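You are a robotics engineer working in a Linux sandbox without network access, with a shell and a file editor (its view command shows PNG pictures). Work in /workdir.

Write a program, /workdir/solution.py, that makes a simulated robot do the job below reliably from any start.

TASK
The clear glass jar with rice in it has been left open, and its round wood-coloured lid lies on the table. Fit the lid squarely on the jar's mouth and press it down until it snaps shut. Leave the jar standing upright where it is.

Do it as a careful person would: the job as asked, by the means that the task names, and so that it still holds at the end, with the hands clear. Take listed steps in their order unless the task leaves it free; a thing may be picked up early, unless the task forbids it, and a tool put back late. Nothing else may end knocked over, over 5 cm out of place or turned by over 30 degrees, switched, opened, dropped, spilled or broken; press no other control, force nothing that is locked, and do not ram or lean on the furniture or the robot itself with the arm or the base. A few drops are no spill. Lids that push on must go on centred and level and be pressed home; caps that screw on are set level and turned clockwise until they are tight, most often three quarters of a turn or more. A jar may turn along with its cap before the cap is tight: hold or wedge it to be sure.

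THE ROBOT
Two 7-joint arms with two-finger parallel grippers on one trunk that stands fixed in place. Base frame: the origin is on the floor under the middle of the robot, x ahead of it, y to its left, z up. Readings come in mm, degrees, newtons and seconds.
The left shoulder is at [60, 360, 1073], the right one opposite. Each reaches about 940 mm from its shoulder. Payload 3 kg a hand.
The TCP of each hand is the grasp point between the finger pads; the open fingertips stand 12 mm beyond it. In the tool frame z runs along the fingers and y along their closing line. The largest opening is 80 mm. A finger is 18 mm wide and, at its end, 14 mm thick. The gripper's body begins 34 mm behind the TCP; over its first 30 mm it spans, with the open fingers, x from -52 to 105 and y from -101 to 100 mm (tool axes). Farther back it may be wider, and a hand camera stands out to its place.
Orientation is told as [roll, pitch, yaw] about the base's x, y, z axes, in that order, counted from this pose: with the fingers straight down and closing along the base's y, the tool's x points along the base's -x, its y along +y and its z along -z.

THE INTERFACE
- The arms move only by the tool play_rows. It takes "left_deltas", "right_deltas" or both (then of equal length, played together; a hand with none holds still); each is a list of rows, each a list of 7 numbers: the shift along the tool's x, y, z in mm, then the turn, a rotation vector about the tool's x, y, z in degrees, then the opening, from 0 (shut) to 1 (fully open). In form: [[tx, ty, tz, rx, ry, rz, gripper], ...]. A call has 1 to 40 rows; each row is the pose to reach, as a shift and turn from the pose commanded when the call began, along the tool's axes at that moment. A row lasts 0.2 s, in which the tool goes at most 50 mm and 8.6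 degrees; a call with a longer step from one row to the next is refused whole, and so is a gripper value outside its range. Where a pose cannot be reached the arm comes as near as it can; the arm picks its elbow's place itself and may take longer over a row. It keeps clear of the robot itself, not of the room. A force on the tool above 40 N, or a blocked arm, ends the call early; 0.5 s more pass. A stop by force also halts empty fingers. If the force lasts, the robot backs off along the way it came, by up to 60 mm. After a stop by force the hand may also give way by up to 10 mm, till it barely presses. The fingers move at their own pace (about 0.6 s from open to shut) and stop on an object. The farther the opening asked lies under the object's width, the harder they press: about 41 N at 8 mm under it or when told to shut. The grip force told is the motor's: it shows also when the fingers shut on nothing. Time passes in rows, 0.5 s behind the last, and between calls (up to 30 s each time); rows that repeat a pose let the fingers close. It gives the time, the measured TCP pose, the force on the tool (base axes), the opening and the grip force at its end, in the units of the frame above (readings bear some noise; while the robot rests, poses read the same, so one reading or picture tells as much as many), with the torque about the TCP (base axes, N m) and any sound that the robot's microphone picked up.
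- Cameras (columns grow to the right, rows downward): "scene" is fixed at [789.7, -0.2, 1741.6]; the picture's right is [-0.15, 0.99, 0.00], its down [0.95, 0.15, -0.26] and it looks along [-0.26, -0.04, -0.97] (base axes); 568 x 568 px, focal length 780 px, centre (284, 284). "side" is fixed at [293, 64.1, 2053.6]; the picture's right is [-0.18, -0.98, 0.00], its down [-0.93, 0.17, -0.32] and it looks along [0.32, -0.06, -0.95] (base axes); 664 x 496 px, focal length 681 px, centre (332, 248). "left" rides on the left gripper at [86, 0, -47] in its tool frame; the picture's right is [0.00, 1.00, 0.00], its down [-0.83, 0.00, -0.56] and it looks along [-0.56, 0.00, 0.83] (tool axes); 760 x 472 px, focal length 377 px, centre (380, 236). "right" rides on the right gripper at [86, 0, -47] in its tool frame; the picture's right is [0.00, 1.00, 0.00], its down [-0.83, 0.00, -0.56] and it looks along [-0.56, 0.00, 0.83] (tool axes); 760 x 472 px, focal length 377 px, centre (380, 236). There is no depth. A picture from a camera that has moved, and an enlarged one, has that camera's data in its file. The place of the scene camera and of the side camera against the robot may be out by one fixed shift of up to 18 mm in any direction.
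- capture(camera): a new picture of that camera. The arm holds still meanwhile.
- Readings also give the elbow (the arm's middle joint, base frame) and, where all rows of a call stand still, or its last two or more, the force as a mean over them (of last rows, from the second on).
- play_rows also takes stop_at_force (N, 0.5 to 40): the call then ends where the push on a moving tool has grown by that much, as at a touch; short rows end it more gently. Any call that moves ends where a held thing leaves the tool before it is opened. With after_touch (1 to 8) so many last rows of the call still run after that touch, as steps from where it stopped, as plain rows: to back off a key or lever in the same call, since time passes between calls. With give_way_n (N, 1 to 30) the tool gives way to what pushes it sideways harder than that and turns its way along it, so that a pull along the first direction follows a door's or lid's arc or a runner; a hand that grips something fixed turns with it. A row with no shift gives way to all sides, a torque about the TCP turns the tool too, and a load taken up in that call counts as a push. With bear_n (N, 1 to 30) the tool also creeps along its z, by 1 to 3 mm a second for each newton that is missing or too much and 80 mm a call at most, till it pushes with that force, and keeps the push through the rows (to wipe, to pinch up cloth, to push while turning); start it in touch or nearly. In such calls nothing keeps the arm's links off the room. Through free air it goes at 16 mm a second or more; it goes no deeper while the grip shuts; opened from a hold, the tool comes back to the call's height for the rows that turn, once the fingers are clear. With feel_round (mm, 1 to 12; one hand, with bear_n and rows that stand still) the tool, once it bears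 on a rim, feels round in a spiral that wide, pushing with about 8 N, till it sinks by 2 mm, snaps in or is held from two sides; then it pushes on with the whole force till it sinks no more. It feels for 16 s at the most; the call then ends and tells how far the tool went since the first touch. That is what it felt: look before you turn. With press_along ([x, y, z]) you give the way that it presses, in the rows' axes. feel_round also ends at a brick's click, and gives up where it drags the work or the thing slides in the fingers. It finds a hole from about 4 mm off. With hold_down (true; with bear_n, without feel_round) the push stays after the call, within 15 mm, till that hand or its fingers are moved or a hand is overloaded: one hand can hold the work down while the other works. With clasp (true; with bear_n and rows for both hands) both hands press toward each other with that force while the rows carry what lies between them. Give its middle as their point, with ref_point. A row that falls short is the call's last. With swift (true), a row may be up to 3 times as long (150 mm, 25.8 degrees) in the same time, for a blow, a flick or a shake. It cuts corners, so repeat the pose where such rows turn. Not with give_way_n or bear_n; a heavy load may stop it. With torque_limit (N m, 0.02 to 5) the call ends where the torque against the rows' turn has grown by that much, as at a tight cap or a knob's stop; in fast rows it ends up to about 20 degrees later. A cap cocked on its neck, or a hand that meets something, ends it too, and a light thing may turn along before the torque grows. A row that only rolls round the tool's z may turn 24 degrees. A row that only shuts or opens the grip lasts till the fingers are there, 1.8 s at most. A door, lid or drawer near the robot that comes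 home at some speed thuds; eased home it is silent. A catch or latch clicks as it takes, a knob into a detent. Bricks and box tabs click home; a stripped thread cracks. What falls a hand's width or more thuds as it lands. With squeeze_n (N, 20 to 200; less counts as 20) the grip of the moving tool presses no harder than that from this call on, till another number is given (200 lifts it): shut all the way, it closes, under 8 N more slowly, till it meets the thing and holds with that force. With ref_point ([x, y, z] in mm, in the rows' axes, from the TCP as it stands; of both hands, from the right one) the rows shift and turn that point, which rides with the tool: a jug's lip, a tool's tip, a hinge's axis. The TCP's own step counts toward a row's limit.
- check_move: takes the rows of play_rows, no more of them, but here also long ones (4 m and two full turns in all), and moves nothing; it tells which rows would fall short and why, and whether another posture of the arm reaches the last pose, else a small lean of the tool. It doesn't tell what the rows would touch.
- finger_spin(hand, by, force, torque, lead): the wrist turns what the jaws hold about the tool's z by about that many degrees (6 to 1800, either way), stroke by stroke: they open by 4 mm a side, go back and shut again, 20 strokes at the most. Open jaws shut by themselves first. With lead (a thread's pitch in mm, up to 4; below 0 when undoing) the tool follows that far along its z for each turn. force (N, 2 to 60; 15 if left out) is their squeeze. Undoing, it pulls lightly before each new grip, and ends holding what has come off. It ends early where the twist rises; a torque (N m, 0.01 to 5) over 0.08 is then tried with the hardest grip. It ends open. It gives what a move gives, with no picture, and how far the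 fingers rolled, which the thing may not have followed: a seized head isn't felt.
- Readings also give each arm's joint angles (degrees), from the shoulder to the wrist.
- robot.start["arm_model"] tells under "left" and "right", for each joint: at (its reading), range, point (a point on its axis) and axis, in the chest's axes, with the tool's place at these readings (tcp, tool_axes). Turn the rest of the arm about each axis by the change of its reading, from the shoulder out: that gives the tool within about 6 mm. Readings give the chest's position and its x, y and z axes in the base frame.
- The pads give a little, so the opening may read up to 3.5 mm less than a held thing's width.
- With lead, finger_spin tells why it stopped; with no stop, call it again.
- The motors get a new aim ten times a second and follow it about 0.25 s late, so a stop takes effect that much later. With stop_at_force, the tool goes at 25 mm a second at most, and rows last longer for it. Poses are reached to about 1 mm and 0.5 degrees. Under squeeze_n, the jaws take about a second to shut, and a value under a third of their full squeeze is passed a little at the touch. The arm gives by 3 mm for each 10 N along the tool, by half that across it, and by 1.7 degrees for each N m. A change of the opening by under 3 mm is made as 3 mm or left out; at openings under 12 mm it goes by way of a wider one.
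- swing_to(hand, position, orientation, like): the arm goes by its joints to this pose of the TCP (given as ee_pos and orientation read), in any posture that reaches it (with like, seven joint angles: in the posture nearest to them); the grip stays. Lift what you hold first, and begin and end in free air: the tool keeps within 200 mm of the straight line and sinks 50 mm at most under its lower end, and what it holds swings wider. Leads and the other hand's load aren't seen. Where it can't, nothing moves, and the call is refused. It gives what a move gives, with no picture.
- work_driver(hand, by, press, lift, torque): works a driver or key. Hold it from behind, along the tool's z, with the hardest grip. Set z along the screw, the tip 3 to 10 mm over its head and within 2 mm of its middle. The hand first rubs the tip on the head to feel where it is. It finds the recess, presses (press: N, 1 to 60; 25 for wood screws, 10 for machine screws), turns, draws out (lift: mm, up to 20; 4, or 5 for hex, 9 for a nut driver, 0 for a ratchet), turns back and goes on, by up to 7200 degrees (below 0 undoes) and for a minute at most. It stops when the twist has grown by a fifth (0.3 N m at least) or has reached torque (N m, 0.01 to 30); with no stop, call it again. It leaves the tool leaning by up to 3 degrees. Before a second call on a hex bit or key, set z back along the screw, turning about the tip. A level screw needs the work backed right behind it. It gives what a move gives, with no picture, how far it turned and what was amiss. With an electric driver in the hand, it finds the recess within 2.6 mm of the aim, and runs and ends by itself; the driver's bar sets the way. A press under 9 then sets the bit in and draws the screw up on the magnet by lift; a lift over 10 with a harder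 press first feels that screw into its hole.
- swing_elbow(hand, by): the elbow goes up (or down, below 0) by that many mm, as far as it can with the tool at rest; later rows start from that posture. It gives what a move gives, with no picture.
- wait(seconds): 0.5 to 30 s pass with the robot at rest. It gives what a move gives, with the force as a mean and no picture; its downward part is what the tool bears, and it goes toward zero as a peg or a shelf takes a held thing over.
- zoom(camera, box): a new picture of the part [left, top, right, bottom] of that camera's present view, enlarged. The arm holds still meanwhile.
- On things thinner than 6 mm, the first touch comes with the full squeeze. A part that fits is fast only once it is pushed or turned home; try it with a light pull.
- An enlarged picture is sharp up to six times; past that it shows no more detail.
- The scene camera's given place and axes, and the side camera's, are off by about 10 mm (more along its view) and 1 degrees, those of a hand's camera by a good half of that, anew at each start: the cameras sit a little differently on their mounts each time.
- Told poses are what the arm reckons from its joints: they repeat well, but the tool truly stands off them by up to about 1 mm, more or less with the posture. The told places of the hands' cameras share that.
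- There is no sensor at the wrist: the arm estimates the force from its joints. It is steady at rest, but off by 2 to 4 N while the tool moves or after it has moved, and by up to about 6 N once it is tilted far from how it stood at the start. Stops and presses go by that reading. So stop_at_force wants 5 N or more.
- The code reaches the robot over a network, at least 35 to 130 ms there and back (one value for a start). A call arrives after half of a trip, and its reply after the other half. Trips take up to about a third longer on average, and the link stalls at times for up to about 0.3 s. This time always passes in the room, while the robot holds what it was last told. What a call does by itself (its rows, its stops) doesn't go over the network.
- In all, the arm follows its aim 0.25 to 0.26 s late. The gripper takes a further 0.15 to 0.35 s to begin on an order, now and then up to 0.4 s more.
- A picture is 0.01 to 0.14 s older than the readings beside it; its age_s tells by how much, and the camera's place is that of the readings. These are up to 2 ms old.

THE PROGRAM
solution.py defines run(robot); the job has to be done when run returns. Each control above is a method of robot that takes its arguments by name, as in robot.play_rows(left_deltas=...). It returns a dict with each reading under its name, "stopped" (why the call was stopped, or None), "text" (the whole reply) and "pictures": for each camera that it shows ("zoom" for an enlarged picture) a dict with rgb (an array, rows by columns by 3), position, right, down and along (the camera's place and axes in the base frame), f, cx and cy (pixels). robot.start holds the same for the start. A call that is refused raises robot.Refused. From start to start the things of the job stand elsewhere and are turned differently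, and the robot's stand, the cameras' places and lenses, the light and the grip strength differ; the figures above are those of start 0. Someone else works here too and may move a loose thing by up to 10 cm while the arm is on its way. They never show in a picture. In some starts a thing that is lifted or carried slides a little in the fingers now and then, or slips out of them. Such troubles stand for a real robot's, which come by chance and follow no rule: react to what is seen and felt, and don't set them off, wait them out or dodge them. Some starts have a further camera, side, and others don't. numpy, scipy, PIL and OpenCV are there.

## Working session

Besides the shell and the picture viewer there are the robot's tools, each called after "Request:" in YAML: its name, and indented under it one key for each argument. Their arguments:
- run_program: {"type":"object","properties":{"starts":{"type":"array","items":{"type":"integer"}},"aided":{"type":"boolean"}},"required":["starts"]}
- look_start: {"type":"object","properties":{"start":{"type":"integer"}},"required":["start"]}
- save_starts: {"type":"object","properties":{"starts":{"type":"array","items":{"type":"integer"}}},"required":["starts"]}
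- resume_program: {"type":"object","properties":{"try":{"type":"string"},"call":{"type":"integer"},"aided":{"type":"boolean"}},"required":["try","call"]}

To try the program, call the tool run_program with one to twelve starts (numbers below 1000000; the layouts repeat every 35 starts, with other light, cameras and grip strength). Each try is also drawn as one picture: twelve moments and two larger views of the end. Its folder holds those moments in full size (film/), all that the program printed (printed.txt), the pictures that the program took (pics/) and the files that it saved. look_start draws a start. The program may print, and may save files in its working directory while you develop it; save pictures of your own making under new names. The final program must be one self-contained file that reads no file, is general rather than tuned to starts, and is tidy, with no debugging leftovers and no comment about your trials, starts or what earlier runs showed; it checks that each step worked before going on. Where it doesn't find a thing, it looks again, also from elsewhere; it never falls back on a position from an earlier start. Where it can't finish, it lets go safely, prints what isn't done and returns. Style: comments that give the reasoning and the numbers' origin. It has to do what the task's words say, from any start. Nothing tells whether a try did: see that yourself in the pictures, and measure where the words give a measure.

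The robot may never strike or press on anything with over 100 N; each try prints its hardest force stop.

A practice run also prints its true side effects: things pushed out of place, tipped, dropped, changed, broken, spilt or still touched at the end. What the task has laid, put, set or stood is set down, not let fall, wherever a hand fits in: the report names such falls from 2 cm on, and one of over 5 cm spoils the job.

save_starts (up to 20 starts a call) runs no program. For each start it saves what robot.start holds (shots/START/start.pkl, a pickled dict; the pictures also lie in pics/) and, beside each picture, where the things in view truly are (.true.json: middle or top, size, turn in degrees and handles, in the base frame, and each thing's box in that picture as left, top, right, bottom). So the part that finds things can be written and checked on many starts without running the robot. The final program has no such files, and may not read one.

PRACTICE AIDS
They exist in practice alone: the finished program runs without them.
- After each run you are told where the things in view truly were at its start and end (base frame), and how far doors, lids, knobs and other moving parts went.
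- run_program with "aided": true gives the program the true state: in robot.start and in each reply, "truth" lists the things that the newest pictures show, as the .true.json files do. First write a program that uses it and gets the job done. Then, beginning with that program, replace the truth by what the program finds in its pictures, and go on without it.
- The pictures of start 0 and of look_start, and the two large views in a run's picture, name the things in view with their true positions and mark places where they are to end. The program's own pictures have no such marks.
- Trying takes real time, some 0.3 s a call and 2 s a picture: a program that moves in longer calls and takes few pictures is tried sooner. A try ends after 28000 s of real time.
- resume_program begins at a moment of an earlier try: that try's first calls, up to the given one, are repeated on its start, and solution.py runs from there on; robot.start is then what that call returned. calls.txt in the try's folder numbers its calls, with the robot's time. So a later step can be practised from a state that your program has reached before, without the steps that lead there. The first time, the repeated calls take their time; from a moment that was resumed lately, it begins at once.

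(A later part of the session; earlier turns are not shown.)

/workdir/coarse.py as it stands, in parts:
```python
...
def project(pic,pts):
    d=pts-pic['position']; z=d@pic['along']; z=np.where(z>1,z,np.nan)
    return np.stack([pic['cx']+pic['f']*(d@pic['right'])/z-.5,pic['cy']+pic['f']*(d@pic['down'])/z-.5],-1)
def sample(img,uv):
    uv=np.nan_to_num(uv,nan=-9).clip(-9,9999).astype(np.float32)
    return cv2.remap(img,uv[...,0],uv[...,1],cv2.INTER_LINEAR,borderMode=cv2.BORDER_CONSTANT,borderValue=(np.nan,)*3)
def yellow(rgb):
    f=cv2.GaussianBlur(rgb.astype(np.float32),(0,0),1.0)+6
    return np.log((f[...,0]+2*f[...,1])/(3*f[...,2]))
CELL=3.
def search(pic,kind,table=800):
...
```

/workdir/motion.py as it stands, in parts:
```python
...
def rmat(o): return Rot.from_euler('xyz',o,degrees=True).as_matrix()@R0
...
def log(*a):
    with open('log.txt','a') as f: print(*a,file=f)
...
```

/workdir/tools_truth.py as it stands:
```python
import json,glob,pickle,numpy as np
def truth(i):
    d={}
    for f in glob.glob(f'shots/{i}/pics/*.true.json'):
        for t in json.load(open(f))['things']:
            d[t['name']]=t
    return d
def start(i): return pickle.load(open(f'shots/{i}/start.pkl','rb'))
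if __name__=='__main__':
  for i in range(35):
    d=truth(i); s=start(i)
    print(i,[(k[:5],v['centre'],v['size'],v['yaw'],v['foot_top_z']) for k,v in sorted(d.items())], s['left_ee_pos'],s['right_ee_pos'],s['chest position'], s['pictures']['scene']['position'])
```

View /workdir/pics/a.png

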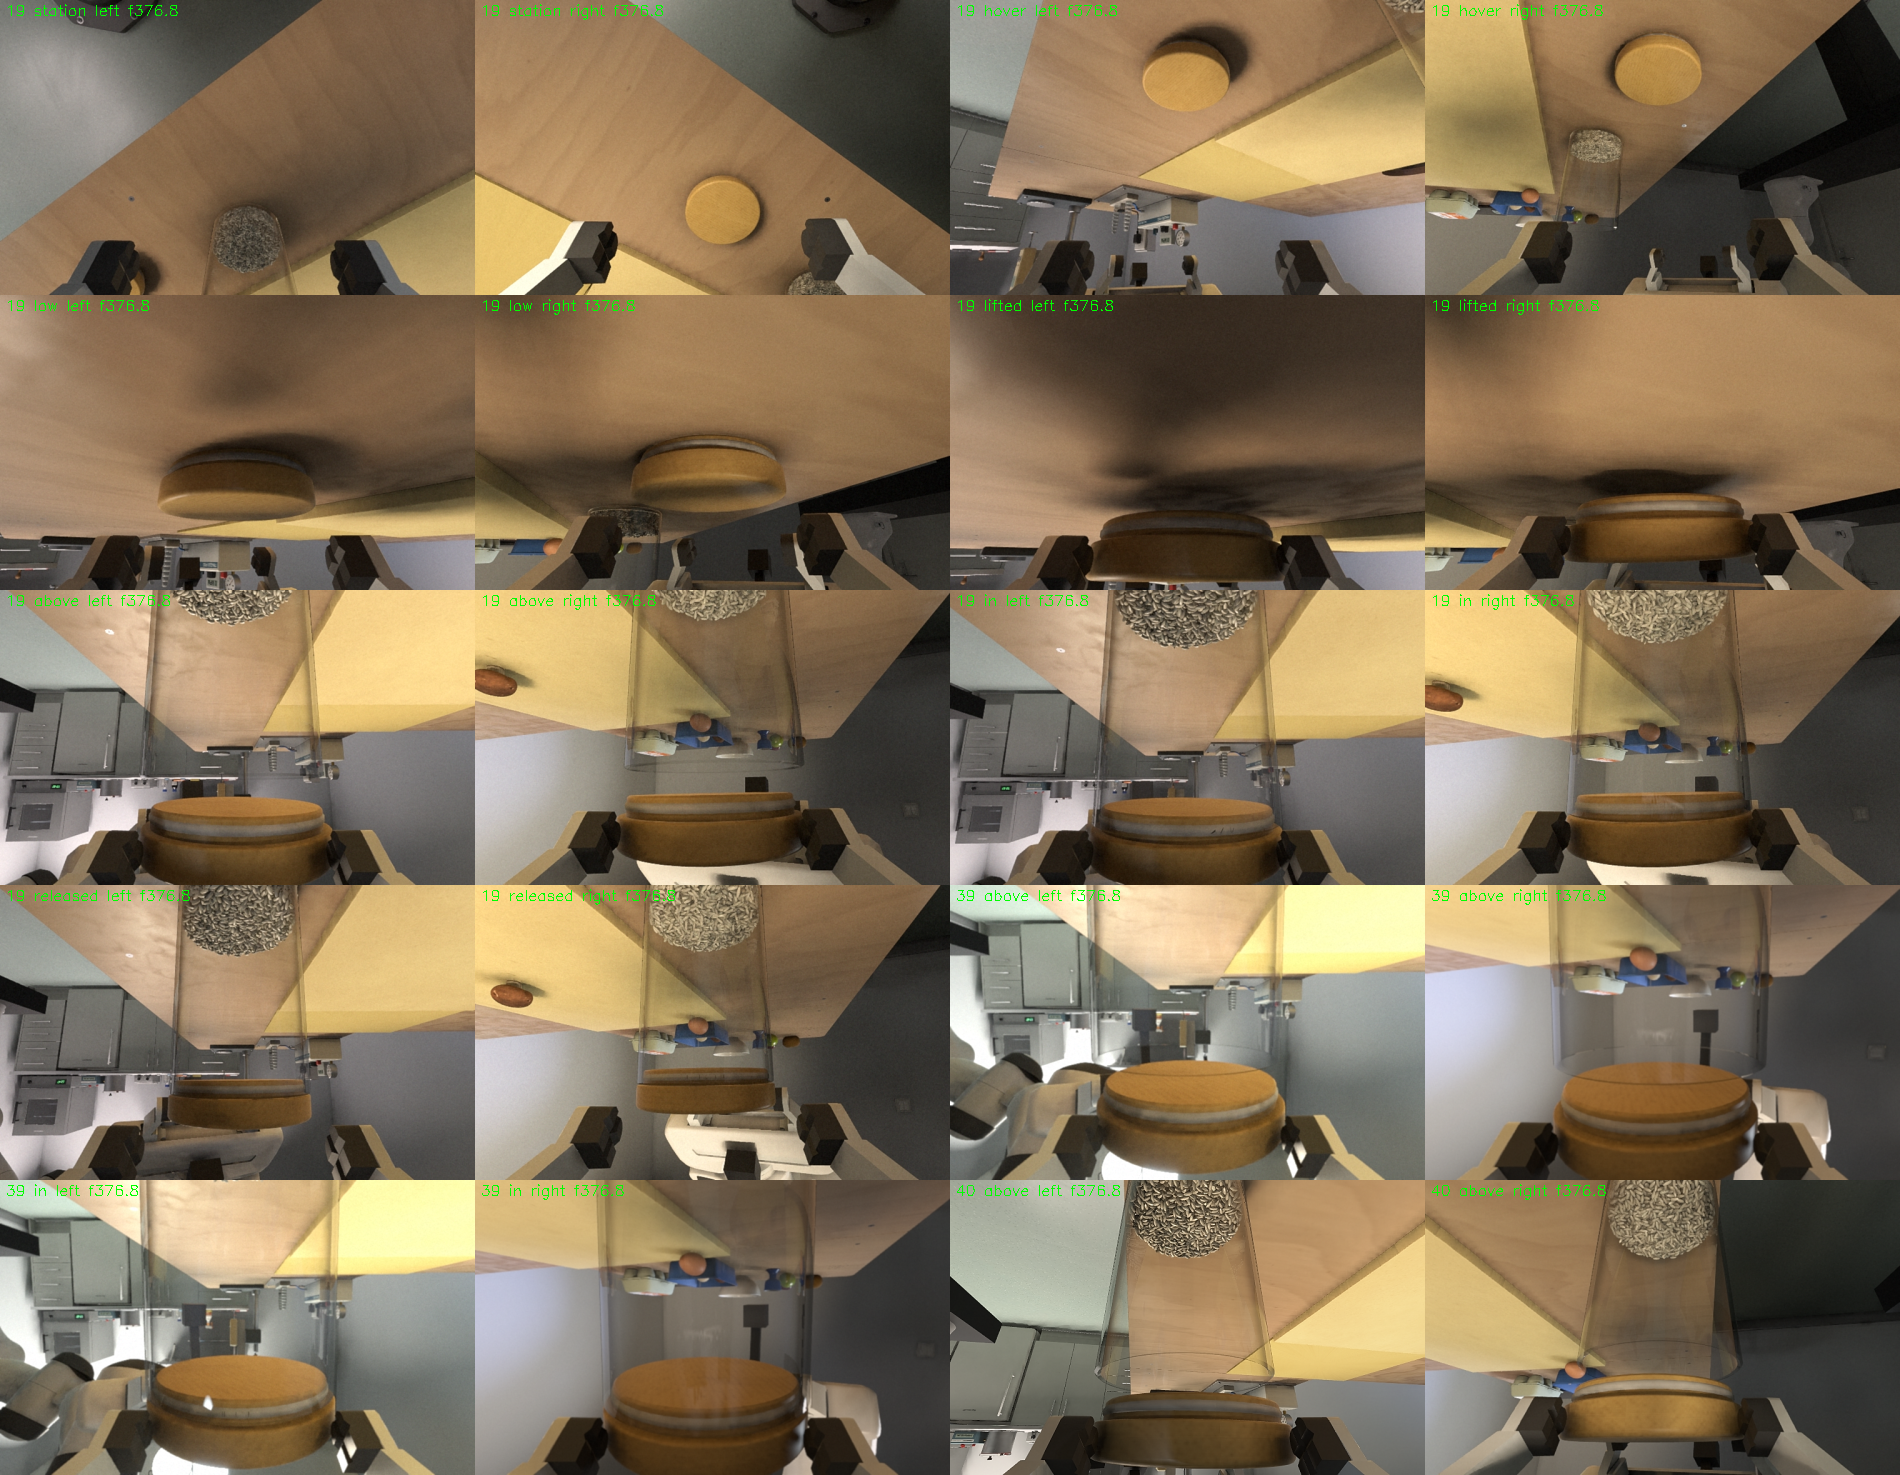

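View /workdir/pics/b.png

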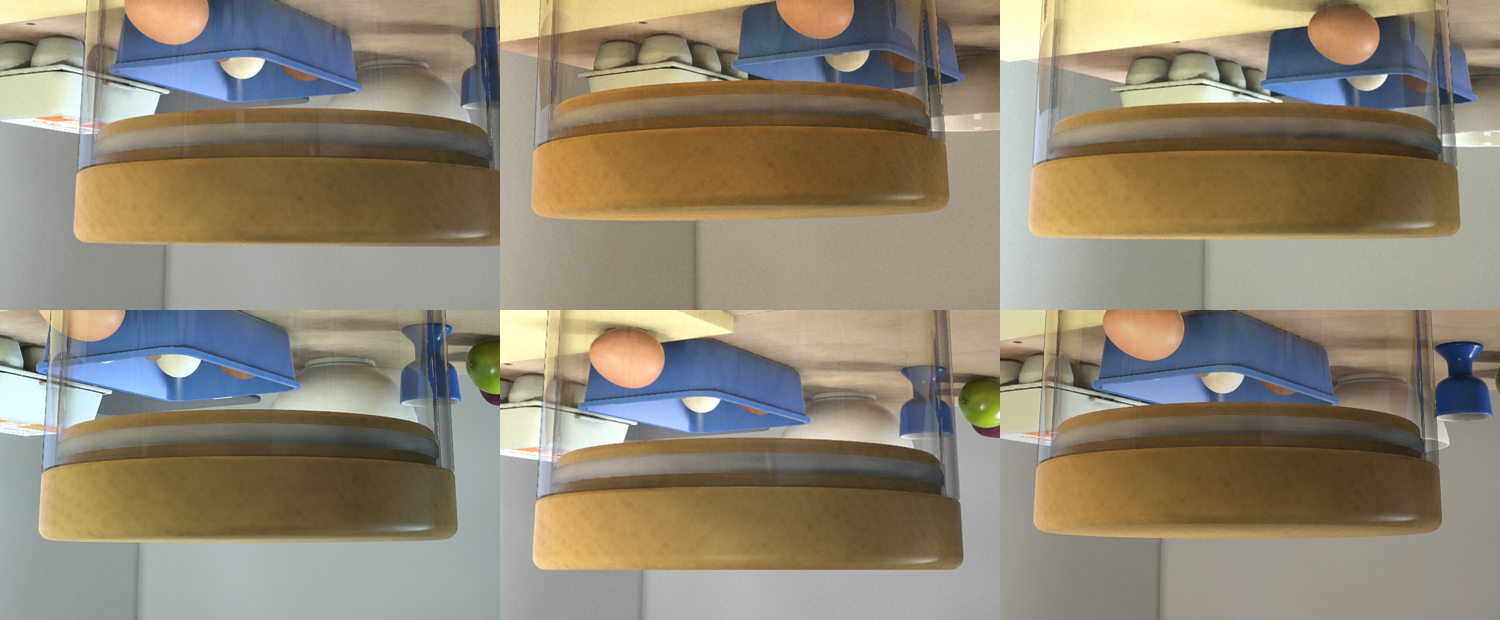

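```bash
cd /workdir; cat > est.py <<'E'
import numpy as np, cv2
from scipy.spatial.transform import Rotation as Rot
from coarse import project,sample,yellow,search
MOUNT={'left':slice(0,6),'right':slice(6,12)}; LID=slice(12,17); JAR=slice(17,19); TABLE=19
def turn(v): return Rot.from_rotvec(v,degrees=True).as_matrix()
def corrected(pic,e):
    A=np.column_stack([pic['right'],pic['down'],pic['along']]); B=A@turn(e[3:])
    return {**pic,'position':pic['position']+A@e[:3],'right':B[:,0],'down':B[:,1],'along':B[:,2]}
def frame(x,thing):
    if thing=='lid':
        l=x[LID]; return np.array([l[0],l[1],x[TABLE]+l[2]]),turn([l[3],l[4],0])
    return np.array([*x[JAR],x[TABLE]]),np.eye(3)
PAR=dict(s0=3.,s1=7.,rs=46.,rp=45.5,fil=2.,zb=10.)
def lid_edges(eye):
    P=PAR; D,az=np.hypot(*eye[:2]),np.arctan2(eye[1],eye[0]); out=[]
    def add(phi,r,z,nr,nz,k,upright=False):
        phi,r,z,nr,nz=np.broadcast_arrays(phi,r,z,nr,nz); c,s=np.cos(az+phi),np.sin(az+phi); o=0*c
        out.append(np.c_[r*c,r*s,z,nr*c,nr*s,nz,*((o,o,o+1) if upright else(-s,c,o)),o+k])
    phi=np.radians(np.arange(-178,180,4.))
    def view(r,z): return D*np.cos(phi)-r,eye[2]-z+0*phi
    f=P['fil']; vr,vz=view(50-f,25-f); m=vr*vz<0; n=np.hypot(vr,vz); nr,nz=abs(vz/n)[m],abs(vr/n)[m]
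    add(phi[m],50-f+f*nr,25-f+f*nz,nr,nz,0)
    vr,vz=view(50,10); m=(vr>0)&(vz>.9*vr); add(phi[m],49.8,P['zb']+.2,1,-1,1)
    vr,vz=view(46,5); m=(vr>20)&(vz<.5*vr)&(vz>-vr); add(phi[m],P['rs'],P['s1'],0,-1,2)
    m=(vr>20)&(abs(vz)<.8*vr); add(phi[m],P['rs'],P['s0'],0,1,3)
    vr,vz=view(45,0); m=(vr*vz>0)&((vz<0)|(vz<.8*vr)); add(phi[m],P['rp']-.5,0,1,-1,4)
    if D>1.2*abs(eye[2]):
        for s in(-1,1):
            add(s*np.arccos(50/D),50,np.arange(11.5,22,1.5),1,0,5,True)
            add(s*np.arccos(45.5/D),P['rp'],np.array([1.5,8.]),1,0,6,True) if abs(eye[2]-5)<.15*D else 0
    return np.vstack(out)
def jar_edges(eye):
    D,az=np.hypot(*eye[:2]),np.arctan2(eye[1],eye[0]); out=[]
    for s in(-1,1):
        a=az+s*np.arccos(min(50/D,1)); c,s_=np.cos(a),np.sin(a)
        out+=[[50*c,50*s_,z,c,s_,0,0,0,1,s>0] for z in np.arange(46,152,3.)]
    return np.array(out)
def feature(pic,thing):
    key='grad_'+thing
    if key not in pic:
        F=yellow(pic['rgb']) if thing=='lid' else -np.log(cv2.GaussianBlur(pic['rgb'].astype(np.float32).mean(2),(0,0),.8)+10)
        g=np.dstack([cv2.Sobel(F,-1,1,0),cv2.Sobel(F,-1,0,1)])/8
        pic[key]=g
    return pic[key]
def fingers(cam):
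    p,R,gap=cam['hand']; m=np.zeros(cam['rgb'].shape[:2],np.uint8)
    for s in(-1,1):
        box=np.array([[x,s*y,z] for x in(-9.5,9.5) for y in(gap/2-.5,gap/2+18) for z in(-36,12.5)])
        cv2.fillConvexPoly(m,cv2.convexHull(np.rint(project(cam,p+box@R.T)).astype(np.int32)),1)
    return cv2.dilate(m,np.ones((5,5),np.uint8))>0
THR={'lid':.025,'jar':.012}
class Est:
    def __init__(s):
        s.x=np.zeros(20); s.x[TABLE]=800
        s.P=np.diag(np.r_[[4,4,6,.5,.5,.5]*2,[30,30,.1,.1,.1],[30,30],5]**2.)
    def reset(s,part,val,sig):
        s.x[part]=val; s.P[part,:]=0; s.P[:,part]=0; s.P[part,part]=np.diag(np.square(sig))
    def cam(s,pic): return corrected(pic,s.x[MOUNT[pic['name']]])
    def fit(s,pics,thing,trials=None,widths=(4,2,1,.7)):
        n=len(s.x); part=LID if thing=='lid' else JAR
        x0=np.r_[s.x,np.zeros(6*len(pics))]; P=np.diag(np.r_[np.zeros(n),[.6,.6,.6,.08,.08,.08]*len(pics)]**2); P[:n,:n]=s.P
        info=np.linalg.inv(P); x=x0.copy()
        cam=lambda x,k:corrected(pics[k],x[MOUNT[pics[k]['name']]]+x[n+6*k:n+6*k+6])
        grads=[np.where(fingers(cam(x,k))[...,None],np.nan,feature(p,thing)).astype(np.float32) for k,p in enumerate(pics)]
        def outline(x,k):
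            o,R=frame(x,thing); c=cam(x,k); E=(lid_edges if thing=='lid' else jar_edges)((c['position']-o)@R)
            pr=lambda q:project(c,o+q@R.T)
            u=pr(E[:,:3]); t=pr(E[:,:3]+.1*E[:,6:9])-u; ln=np.linalg.norm(t,axis=1); t/=ln[:,None]+1e-9
            nv=t[:,::-1]*[1,-1]; nv*=np.sign(((pr(E[:,:3]+.1*E[:,3:6])-u)*nv).sum(1))[:,None]
            sc=c['f']/np.linalg.norm(o+E[:,:3]@R.T-c['position'],axis=1)
            ok=np.isfinite(sample(grads[k],u[None])[0,:,0])&(ln>.035*sc)
            return E[ok],u[ok],t[ok],nv[ok],sc[ok]
        if trials is not None:
            O=[outline(x,k) for k in range(len(pics))]
            if sum(len(o[0]) for o in O)<10: return 0
            def score(T):
                o,R=frame(x,thing); tot=0
                for k,(E,u,t,nv,sc) in enumerate(O):
                    if not len(E): continue
                    q=E[:,:3]@R.T; D=np.zeros((len(T),6)); D[:,:T.shape[1]]=T
                    g=sample(grads[k],project(cam(x,k),o+q+D[:,None,:3]+np.cross(np.radians(D[:,None,3:]),q)))
                    tot=tot+np.nansum(np.tanh(-(g*nv).sum(-1)/THR[thing]/1.5),1)
                return tot
            x[part]+=trials[score(trials).argmax()]
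        for w in widths:
            M=[]
            for k in range(len(pics)):
                E,u,t,nv,sc=outline(x,k)
                if not len(E): continue
                d=np.linspace(-2.5,2.5,51)*np.maximum(w*sc,1.5)[:,None]
                base=u[:,None]+d[...,None]*nv[:,None]
                r=np.mean([-(sample(grads[k],base+(a*sc[:,None]*t)[:,None])*nv[:,None]).sum(-1) for a in(-1,-.5,0,.5,1)],0)
                r=np.nan_to_num(r,nan=9); peak=(r>np.roll(r,1,1))&(r>=np.roll(r,-1,1))&(r<9); peak[:,[0,-1]]=False
                r=r*peak; j=(r*np.exp(-.5*np.linspace(-2.5,2.5,51)**2)).argmax(1); i=np.arange(len(j))
                M.append((k,E,base[i,j],nv,sc,r[i,j]))
            if sum(len(m[1]) for m in M)<10: return 0
            def res(x):
                o,R=frame(x,thing)
                return np.concatenate([((project(cam(x,k),o+E[:,:3]@R.T)-u)*nv).sum(1) for k,E,u,nv,_,_ in M])
            sc=np.concatenate([m[4] for m in M]); found=np.concatenate([m[5] for m in M])>THR[thing]
            r=res(x); J=np.column_stack([(res(x+.01*e)-r)/.01 for e in np.eye(len(x))])
            dx=np.zeros(len(x)); noise=np.maximum(.7*sc,1.2)
            for c in(1.5,1,.7,.5,.5,.5):
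                W=found/(1+((r+J@dx)/np.maximum(c*w*sc,.8))**2)**2/noise**2
                H=info+J.T@(W[:,None]*J); dx=np.linalg.solve(H,info@(x0-x)-J.T@(W*r))
            x=x+dx
        r=r+J@dx; good=found&(abs(r)<noise); q=good.mean()
        s.dbg=dict(r=r/sc,good=good,kind=np.concatenate([m[1][:,9] for m in M]),M=M,chi=(x-x0)@info@(x-x0),nuis=x[n:])
        if q>.5: s.x=x[:n]; s.P=np.linalg.inv(H)[:n,:n]
        return q
def grid(*axes): return np.stack(np.meshgrid(*[np.arange(-a,a+1e-6,b) for a,b in axes],indexing='ij'),-1).reshape(-1,len(axes))
def held(poses,gaps,table):
    pts=np.array([poses[h][0]+poses[h][1]@[-9,s*gaps[h]/2,12] for h in poses for s in(-1,1)])
    c=np.linalg.lstsq(np.c_[2*pts[:,:2],np.ones(4)],(pts[:,:2]**2).sum(1),rcond=None)[0][:2]
    pl=np.linalg.lstsq(np.c_[pts[:,:2]-c,np.ones(4)],pts[:,2],rcond=None)[0]
    tilt=np.degrees([pl[1],-pl[0]]); o=np.r_[c,pl[2]-table]-turn([*tilt,0])@[0,0,16.5]
    return np.r_[o,tilt],np.linalg.norm(pts[:,:2]-c,axis=1)
E
cat > t3.py <<'E'
from est import *
import est,pickle,glob,sys,time
np.set_printoptions(precision=1,suppress=True,linewidth=200)
R={};Q={};ER={}
ests={}
for f in sorted(glob.glob('data/*.pkl')):
    D=pickle.load(open(f,'rb')); e=Est(); tags=list(dict.fromkeys(d['tag'] for d in D))
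    for d in D: d['pic'].update(name=d['cam'],hand=(*d['poses'][d['cam']],d['gap'][d['cam']]))
    def rec(tag,thing,q,d):
        Q.setdefault((tag,thing),[]).append((q,e.dbg['chi']))
        o,Rm=frame(e.x,thing); c=o+Rm@[0,0,12.5 if thing=='lid' else 82]
        if q>.5: ER.setdefault((tag,thing),[]).append(c-d[thing]['centre'])
        g=e.dbg
        for k in set(g['kind']): R.setdefault((thing,tag,int(k)),[]).append((np.median(g['r'][g['kind']==k]),g['good'][g['kind']==k].mean()))
    for tag in tags:
        ds=[d for d in D if d['tag']==tag]; pics=[d['pic'] for d in ds]; d=ds[-1]
        if tag in('start','pulled'):
            p,sc,_=search(e.cam(pics[-1]),'lid'); e.reset(LID,[*p,0,0,0],[20,20,.1,.1,.1])
        if tag=='start':
            p,sc,_=search(e.cam(pics[0]),'jar'); e.reset(JAR,p,[20,20])
        if tag in('start','station','hook','pulled','hover','low'):
            for p in pics[::-1]: rec(tag,'lid',e.fit([p],'lid',grid((16,1),(16,1),(0,1),(0,1),(0,1))),d)
        else:
            if tag in('lifted','above','in'):
                v,rr=held(d['poses'],d['gap'],e.x[TABLE]); e.reset(LID,v,[1.5,1.5,4,4,4])
                o,Rm=frame(e.x,'lid'); ER.setdefault((tag,'held'),[]).append(np.r_[o+Rm@[0,0,12.5]-d['lid']['centre'],rr.mean()])
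            else: e.reset(LID,[*e.x[JAR],155.5,0,0],[4,4,4,4,4])
            rec(tag,'lid',e.fit(pics,'lid',grid((0,1),(0,1),(8,.5),(8,1),(8,1))),d)
            if tag!='lifted':
                if tag=='above': e.reset(JAR,e.x[JAR],[20,20])
                rec(tag,'jar',e.fit(pics,'jar',grid((20,.5),(20,.5)),(1,.7)),d)
                ER.setdefault((tag,'rel'),[]).append(np.r_[ER[tag,'lid'][-1]-ER[tag,'jar'][-1],e.x[LID][2:]])
    print(f,e.x[:12],e.x[TABLE].round(1))
for k,v in ER.items(): print(k,len(v),'mean',np.mean(v,0),'sd',np.std(v,0),'max',np.abs(v).max(0)[:3],*(('q',np.sort(np.array(Q[k])[:,0]*100)[:4].round(),round(np.median(Q[k],0)[0],2),'chi',np.percentile(np.array(Q[k])[:,1],[50,100])) if k in Q else ()))
for t in('station','hover','low','above','released'): print(t,{k[0][0]+str(k[2]):tuple(np.round(np.mean(v,0),2).tolist()) for k,v in sorted(R.items()) if k[1]==t})
E
time python3 t3.py; python3 - <<'E'
from tools_truth import *
from motion import rmat
M=[];F=[]
for i in range(35):
    s=start(i)
    for h in('left','right'):
        R=rmat(s[h+'_orientation']); p=s['pictures'][h]; M.append(np.r_[(p['position']-s[h+'_ee_pos'])@R,p['along']@R,p['f'],p['rgb'].shape[:2]])
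print(np.min(M,0).round(2),np.max(M,0).round(2))
E
```

```text
data/18.pkl [ 0.8 -2.7 -3.6  0.4  0.1 -0.4 -5.8 -0.7  7.8  0.1 -0.9 -0.1] 801.9
data/19.pkl [ 3.   1.7 -2.3  0.1 -0.4  0.2  2.1  7.3 -3.9  0.2  0.1  0.7] 805.1
data/20.pkl [ 2.6  2.6 -6.7  0.1  0.4  0.  -0.6 -5.   5.8 -0.1  0.1 -0.2] 796.5
data/21.pkl [ 4.1  2.2 -3.   0.2 -0.   0.1  1.9  1.8 -3.6  0.2 -0.5  0.2] 804.5
data/22.pkl [ 6.2  1.3  4.7  0.1  0.1 -0.1 -0.5 -1.5  2.   0.7  0.  -0.1] 804.5
data/23.pkl [  1.3   2.3  -5.1  -0.1   0.1   0.6   4.2   2.  -10.    0.5  -0.6   0.2] 801.7
data/39.pkl [-1.6  0.9 -5.8 -0.1 -0.2  0.   2.2 -0.4  6.8  0.2 -0.4 -0.2] 801.3
data/40.pkl [-2.6 -2.5  4.4 -0.   0.4 -0.3  4.2  0.5 -4.4  0.1 -0.1 -0.2] 798.7
data/47.pkl [ 2.9  5.1 -3.  -0.3  0.4 -0.3 -2.5 -7.  -4.2  0.4 -0.2  0. ] 797.3
data/67.pkl [-2.5  9.3 -5.9  0.7 -0.3  0.1  0.2 -0.7 -7.1 -0.2 -0.  -0.2] 803.4
data/68.pkl [ 1.   2.6  0.8  0.2  0.3  0.6 -1.3  2.2  4.   0.1 -0.3 -0.2] 800.9
('start', 'lid') 22 mean [ 2.2 -0.9  0.8] sd [3.5 5.4 2.4] max [12.2 13.7  4.9] q [72. 75. 76. 79.] 0.86 chi [1.1 9.6]
('station', 'lid') 15 mean [ 1.3 -2.6 -0.2] sd [1.4 2.5 2.3] max [4.9 7.1 5.4] q [0. 0. 0. 0.] 0.78 chi [1.6 8.2]
('hover', 'lid') 10 mean [1.  0.9 2.6] sd [1.3 0.7 0.9] max [2.9 2.1 4.1] q [0. 0. 0. 0.] 0.15 chi [ 1.6 15.2]
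('low', 'lid') 10 mean [0.6 1.  1.6] sd [1.2 0.5 0.8] max [2.5 2.  2.9] q [0. 0. 0. 0.] 0.17 chi [1.4 4.2]
('lifted', 'held') 11 mean [ 0.  -0.  -0.5 48.9] sd [0.2 0.3 0.5 0.2] max [0.6 0.5 1.1]
('lifted', 'lid') 11 mean [0.5 1.4 0.8] sd [0.7 0.7 2.4] max [1.5 2.7 3.8] q [83. 85. 90. 91.] 0.92 chi [4.1 8.5]
('above', 'held') 11 mean [-0.1  0.1  0.4 48.8] sd [0.4 0.5 1.1 0.2] max [0.8 1.  3.6]
('above', 'lid') 11 mean [0.7 0.8 1. ] sd [0.9 0.9 2.4] max [1.9 3.  4.1] q [87. 88. 88. 89.] 0.91 chi [ 3.1 12. ]
('above', 'jar') 11 mean [0.7 2.4 1.2] sd [1.1 1.9 2.6] max [2.8 5.3 4.6] q [80. 88. 95. 95.] 0.96 chi [3.1 4.9]
('above', 'rel') 11 mean [ -0.   -1.6  -0.2 179.1   1.1  -0.3] sd [0.6 1.4 0.7 1.  1.4 0.6] max [1.  3.3 1.4]
('in', 'held') 11 mean [-0.2  0.2  0.3 48.9] sd [0.3 0.4 1.1 0.2] max [0.7 1.  3.2]
('in', 'lid') 11 mean [0.6 0.9 1.1] sd [0.6 0.9 2.5] max [1.9 3.2 5.2] q [81. 84. 88. 88.] 0.9 chi [2.6 8.1]
('in', 'jar') 11 mean [0.8 2.  1.3] sd [1.  1.5 2.7] max [2.4 3.9 4.9] q [76. 84. 88. 95.] 0.97 chi [ 1.5 51.5]
('in', 'rel') 11 mean [ -0.2  -1.1  -0.2 157.1   0.8  -0.2] sd [0.8 1.6 0.6 0.7 1.4 0.5] max [1.8 3.1 1.3]
('released', 'lid') 11 mean [0.8 0.9 1.4] sd [0.7 0.7 2.6] max [2.  1.8 5.1] q [85. 85. 87. 88.] 0.92 chi [ 1.  11.2]
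('released', 'jar') 11 mean [0.8 2.2 1.4] sd [1.  1.7 2.7] max [2.5 4.2 5.1] q [80. 81. 84. 85.] 0.9 chi [ 3.7 16.3]
('released', 'rel') 11 mean [  0.1  -1.3  -0.1 155.6  -0.2   0.1] sd [0.5 1.5 0.5 0.5 0.4 0.2] max [1.4 2.7 0.9]
('pressed', 'lid') 11 mean [2.5 2.2 1.1] sd [0.7 0.4 2.4] max [3.8 2.8 4.9] q [79. 80. 82. 82.] 0.84 chi [0.6 1.2]
('pressed', 'jar') 8 mean [0.8 2.2 1.5] sd [1.1 1.9 2.9] max [2.2 4.  5.1] q [46. 47. 50. 53.] 0.58 chi [1.3 4.9]
('pressed', 'rel') 11 mean [  1.7  -0.4  -0.8 154.2  -0.3   0.2] sd [0.9 1.7 1.5 0.8 0.3 0.4] max [2.9 3.4 4. ]
('hook', 'lid') 6 mean [ 0.9 -1.9 -1.2] sd [1.4 1.3 2.1] max [2.6 4.6 3.1] q [71. 72. 82. 88.] 0.85 chi [ 2.4 19.5]
station {'l0': (0.01, 0.95), 'l1': (0.23, 0.66), 'l3': (-0.14, 0.89), 'l4': (-1.61, 0.0), 'l5': (0.05, 0.82)}
hover {'l0': (0.75, 0.53), 'l1': (-0.09, 0.39), 'l2': (1.98, 0.03), 'l3': (1.13, 0.01), 'l4': (1.2, 0.03), 'l5': (2.34, 0.01)}
low {'l0': (0.62, 0.5), 'l1': (0.44, 0.85), 'l2': (0.04, 0.47), 'l3': (1.47, 0.47), 'l4': (0.54, 0.47), 'l5': (0.9, 0.54), 'l6': (-0.93, 0.0)}
above {'j0': (0.03, 0.95), 'j1': (0.03, 0.94), 'l0': (-0.01, 0.77), 'l2': (0.16, 0.99), 'l3': (0.14, 1.0), 'l4': (-0.01, 0.92), 'l5': (0.69, 0.38), 'l6': (-0.04, 0.71)}
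released {'j0': (0.08, 0.86), 'j1': (0.09, 0.91), 'l0': (0.06, 0.84), 'l2': (0.28, 0.91), 'l3': (0.21, 0.99), 'l4': (0.05, 0.97), 'l5': (0.03, 0.94), 'l6': (-0.42, 0.62)}
[ 8.520e+01 -6.200e-01 -4.830e+01 -5.600e-01 -0.000e+00  8.300e-01
  3.768e+02  4.720e+02  7.600e+02] [ 8.648e+01  6.700e-01 -4.640e+01 -5.600e-01  0.000e+00  8.300e-01
  3.768e+02  4.720e+02  7.600e+02]
real	0m17.446s
user	0m16.596s
sys	0m1.305s
```

```bash
cd /workdir; cat > t4.py <<'E'
exec(open('t3.py').read().replace("sorted(glob.glob('data/*.pkl'))","['data/19.pkl']").replace("        g=e.dbg\n","        g=e.dbg; draw(tag,thing,q,g)\n").replace("R={};","""
ims=[]
def draw(tag,thing,q,g):
    i=0
    for k,E,u,nv,sc,r in g['M']:
        pic=p if tag in('start','station','hook','pulled','hover','low') else pics[k]
        im=pic['rgb'].copy()
        for uu,ok in zip(u,g['good'][i:]): cv2.circle(im,tuple(np.rint(uu).astype(int).tolist()),1,(0,255,0) if ok else (255,0,0),-1)
        i+=len(u); c=np.clip(np.rint((u.min(0)+u.max(0))/2).astype(int),[190,110],[570,362]); im=im[c[1]-110:c[1]+110,c[0]-190:c[0]+190].copy()
        cv2.putText(im,f"{tag} {pic['name']} {q:.2f}",(5,15),0,.5,(0,255,0)); ims.append(im)
R={};""").split("for k,v in ER")[0])
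ims=ims[:12]
cv2.imwrite('pics/a.png',np.vstack([np.hstack(ims[i:i+4]) for i in range(0,12,4)])[...,::-1])
E
python3 t4.py
```

```text
data/19.pkl [ 3.   1.7 -2.3  0.1 -0.4  0.2  2.1  7.3 -3.9  0.2  0.1  0.7] 805.1
```

View /workdir/pics/a.png

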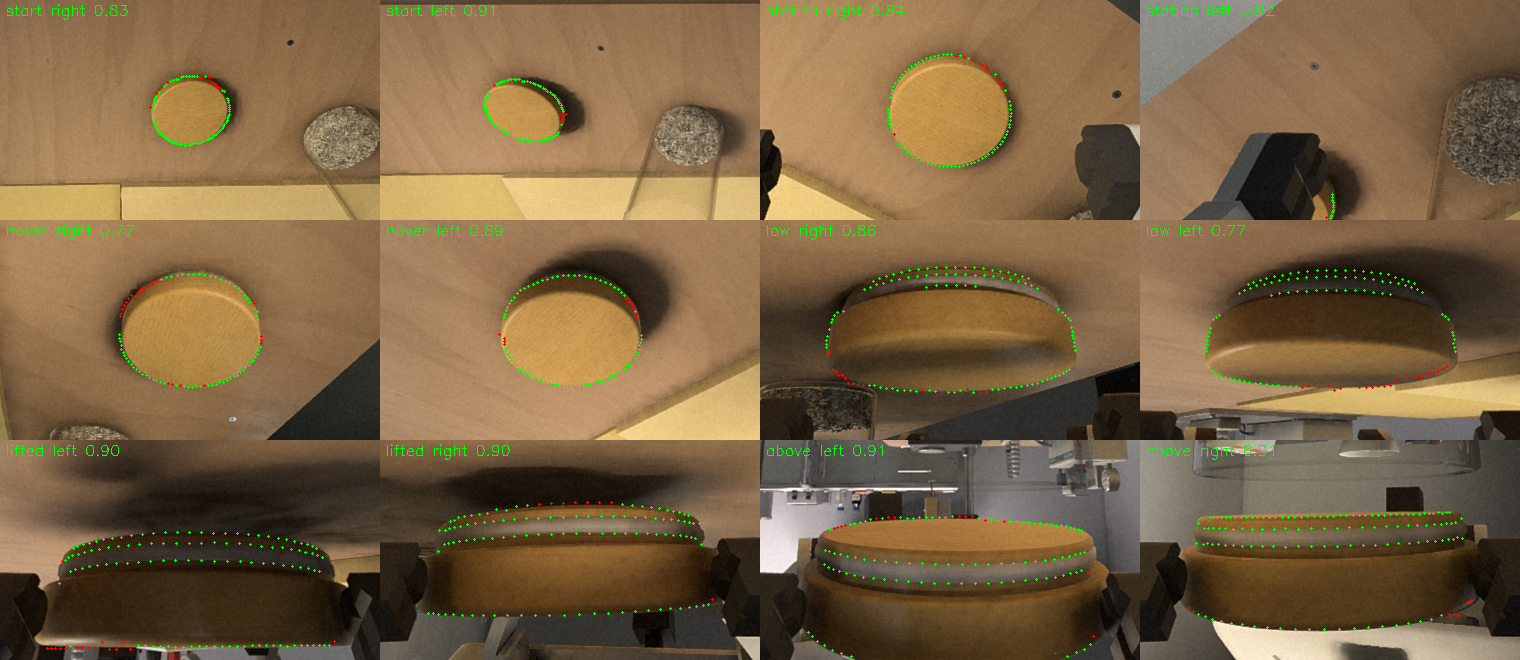

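```bash
cd /workdir; cat > t5.py <<'E'
from coarse import *
from tools_truth import *
from scipy import ndimage as ni
ims=[]
xs,ys=np.arange(420,1020,CELL),np.arange(-570,570,CELL)
g=np.stack([*np.meshgrid(xs,ys,indexing='ij'),np.full((len(xs),len(ys)),800.)],-1)
for i in range(35):
    s=start(i); lid,_,_=search(s['pictures']['right'],'lid'); r=np.linalg.norm(g[...,:2]-lid,axis=-1)
    bare=r<55; out=[]
    for cam in('left','right'):
        pic=s['pictures'][cam]; f=cv2.GaussianBlur(pic['rgb'].astype(np.float32),(0,0),2)+1
        m=sample(np.log(f[...,0]/f[...,1]),project(pic,g))
        ref=np.nanpercentile(m[(r>60)&(r<150)],60)
        bare|=m>ref-.065; out.append(m>ref-.065)
    ims.append(cv2.resize((np.dstack([out[0],out[1],ni.binary_fill_holes(bare)])*255).astype(np.uint8),(266,140)))
cv2.imwrite('pics/a.png',np.vstack([np.hstack(ims[i:i+5]) for i in range(0,35,5)])[...,::-1])
E
python3 t5.py
```

```text
(no output)
```

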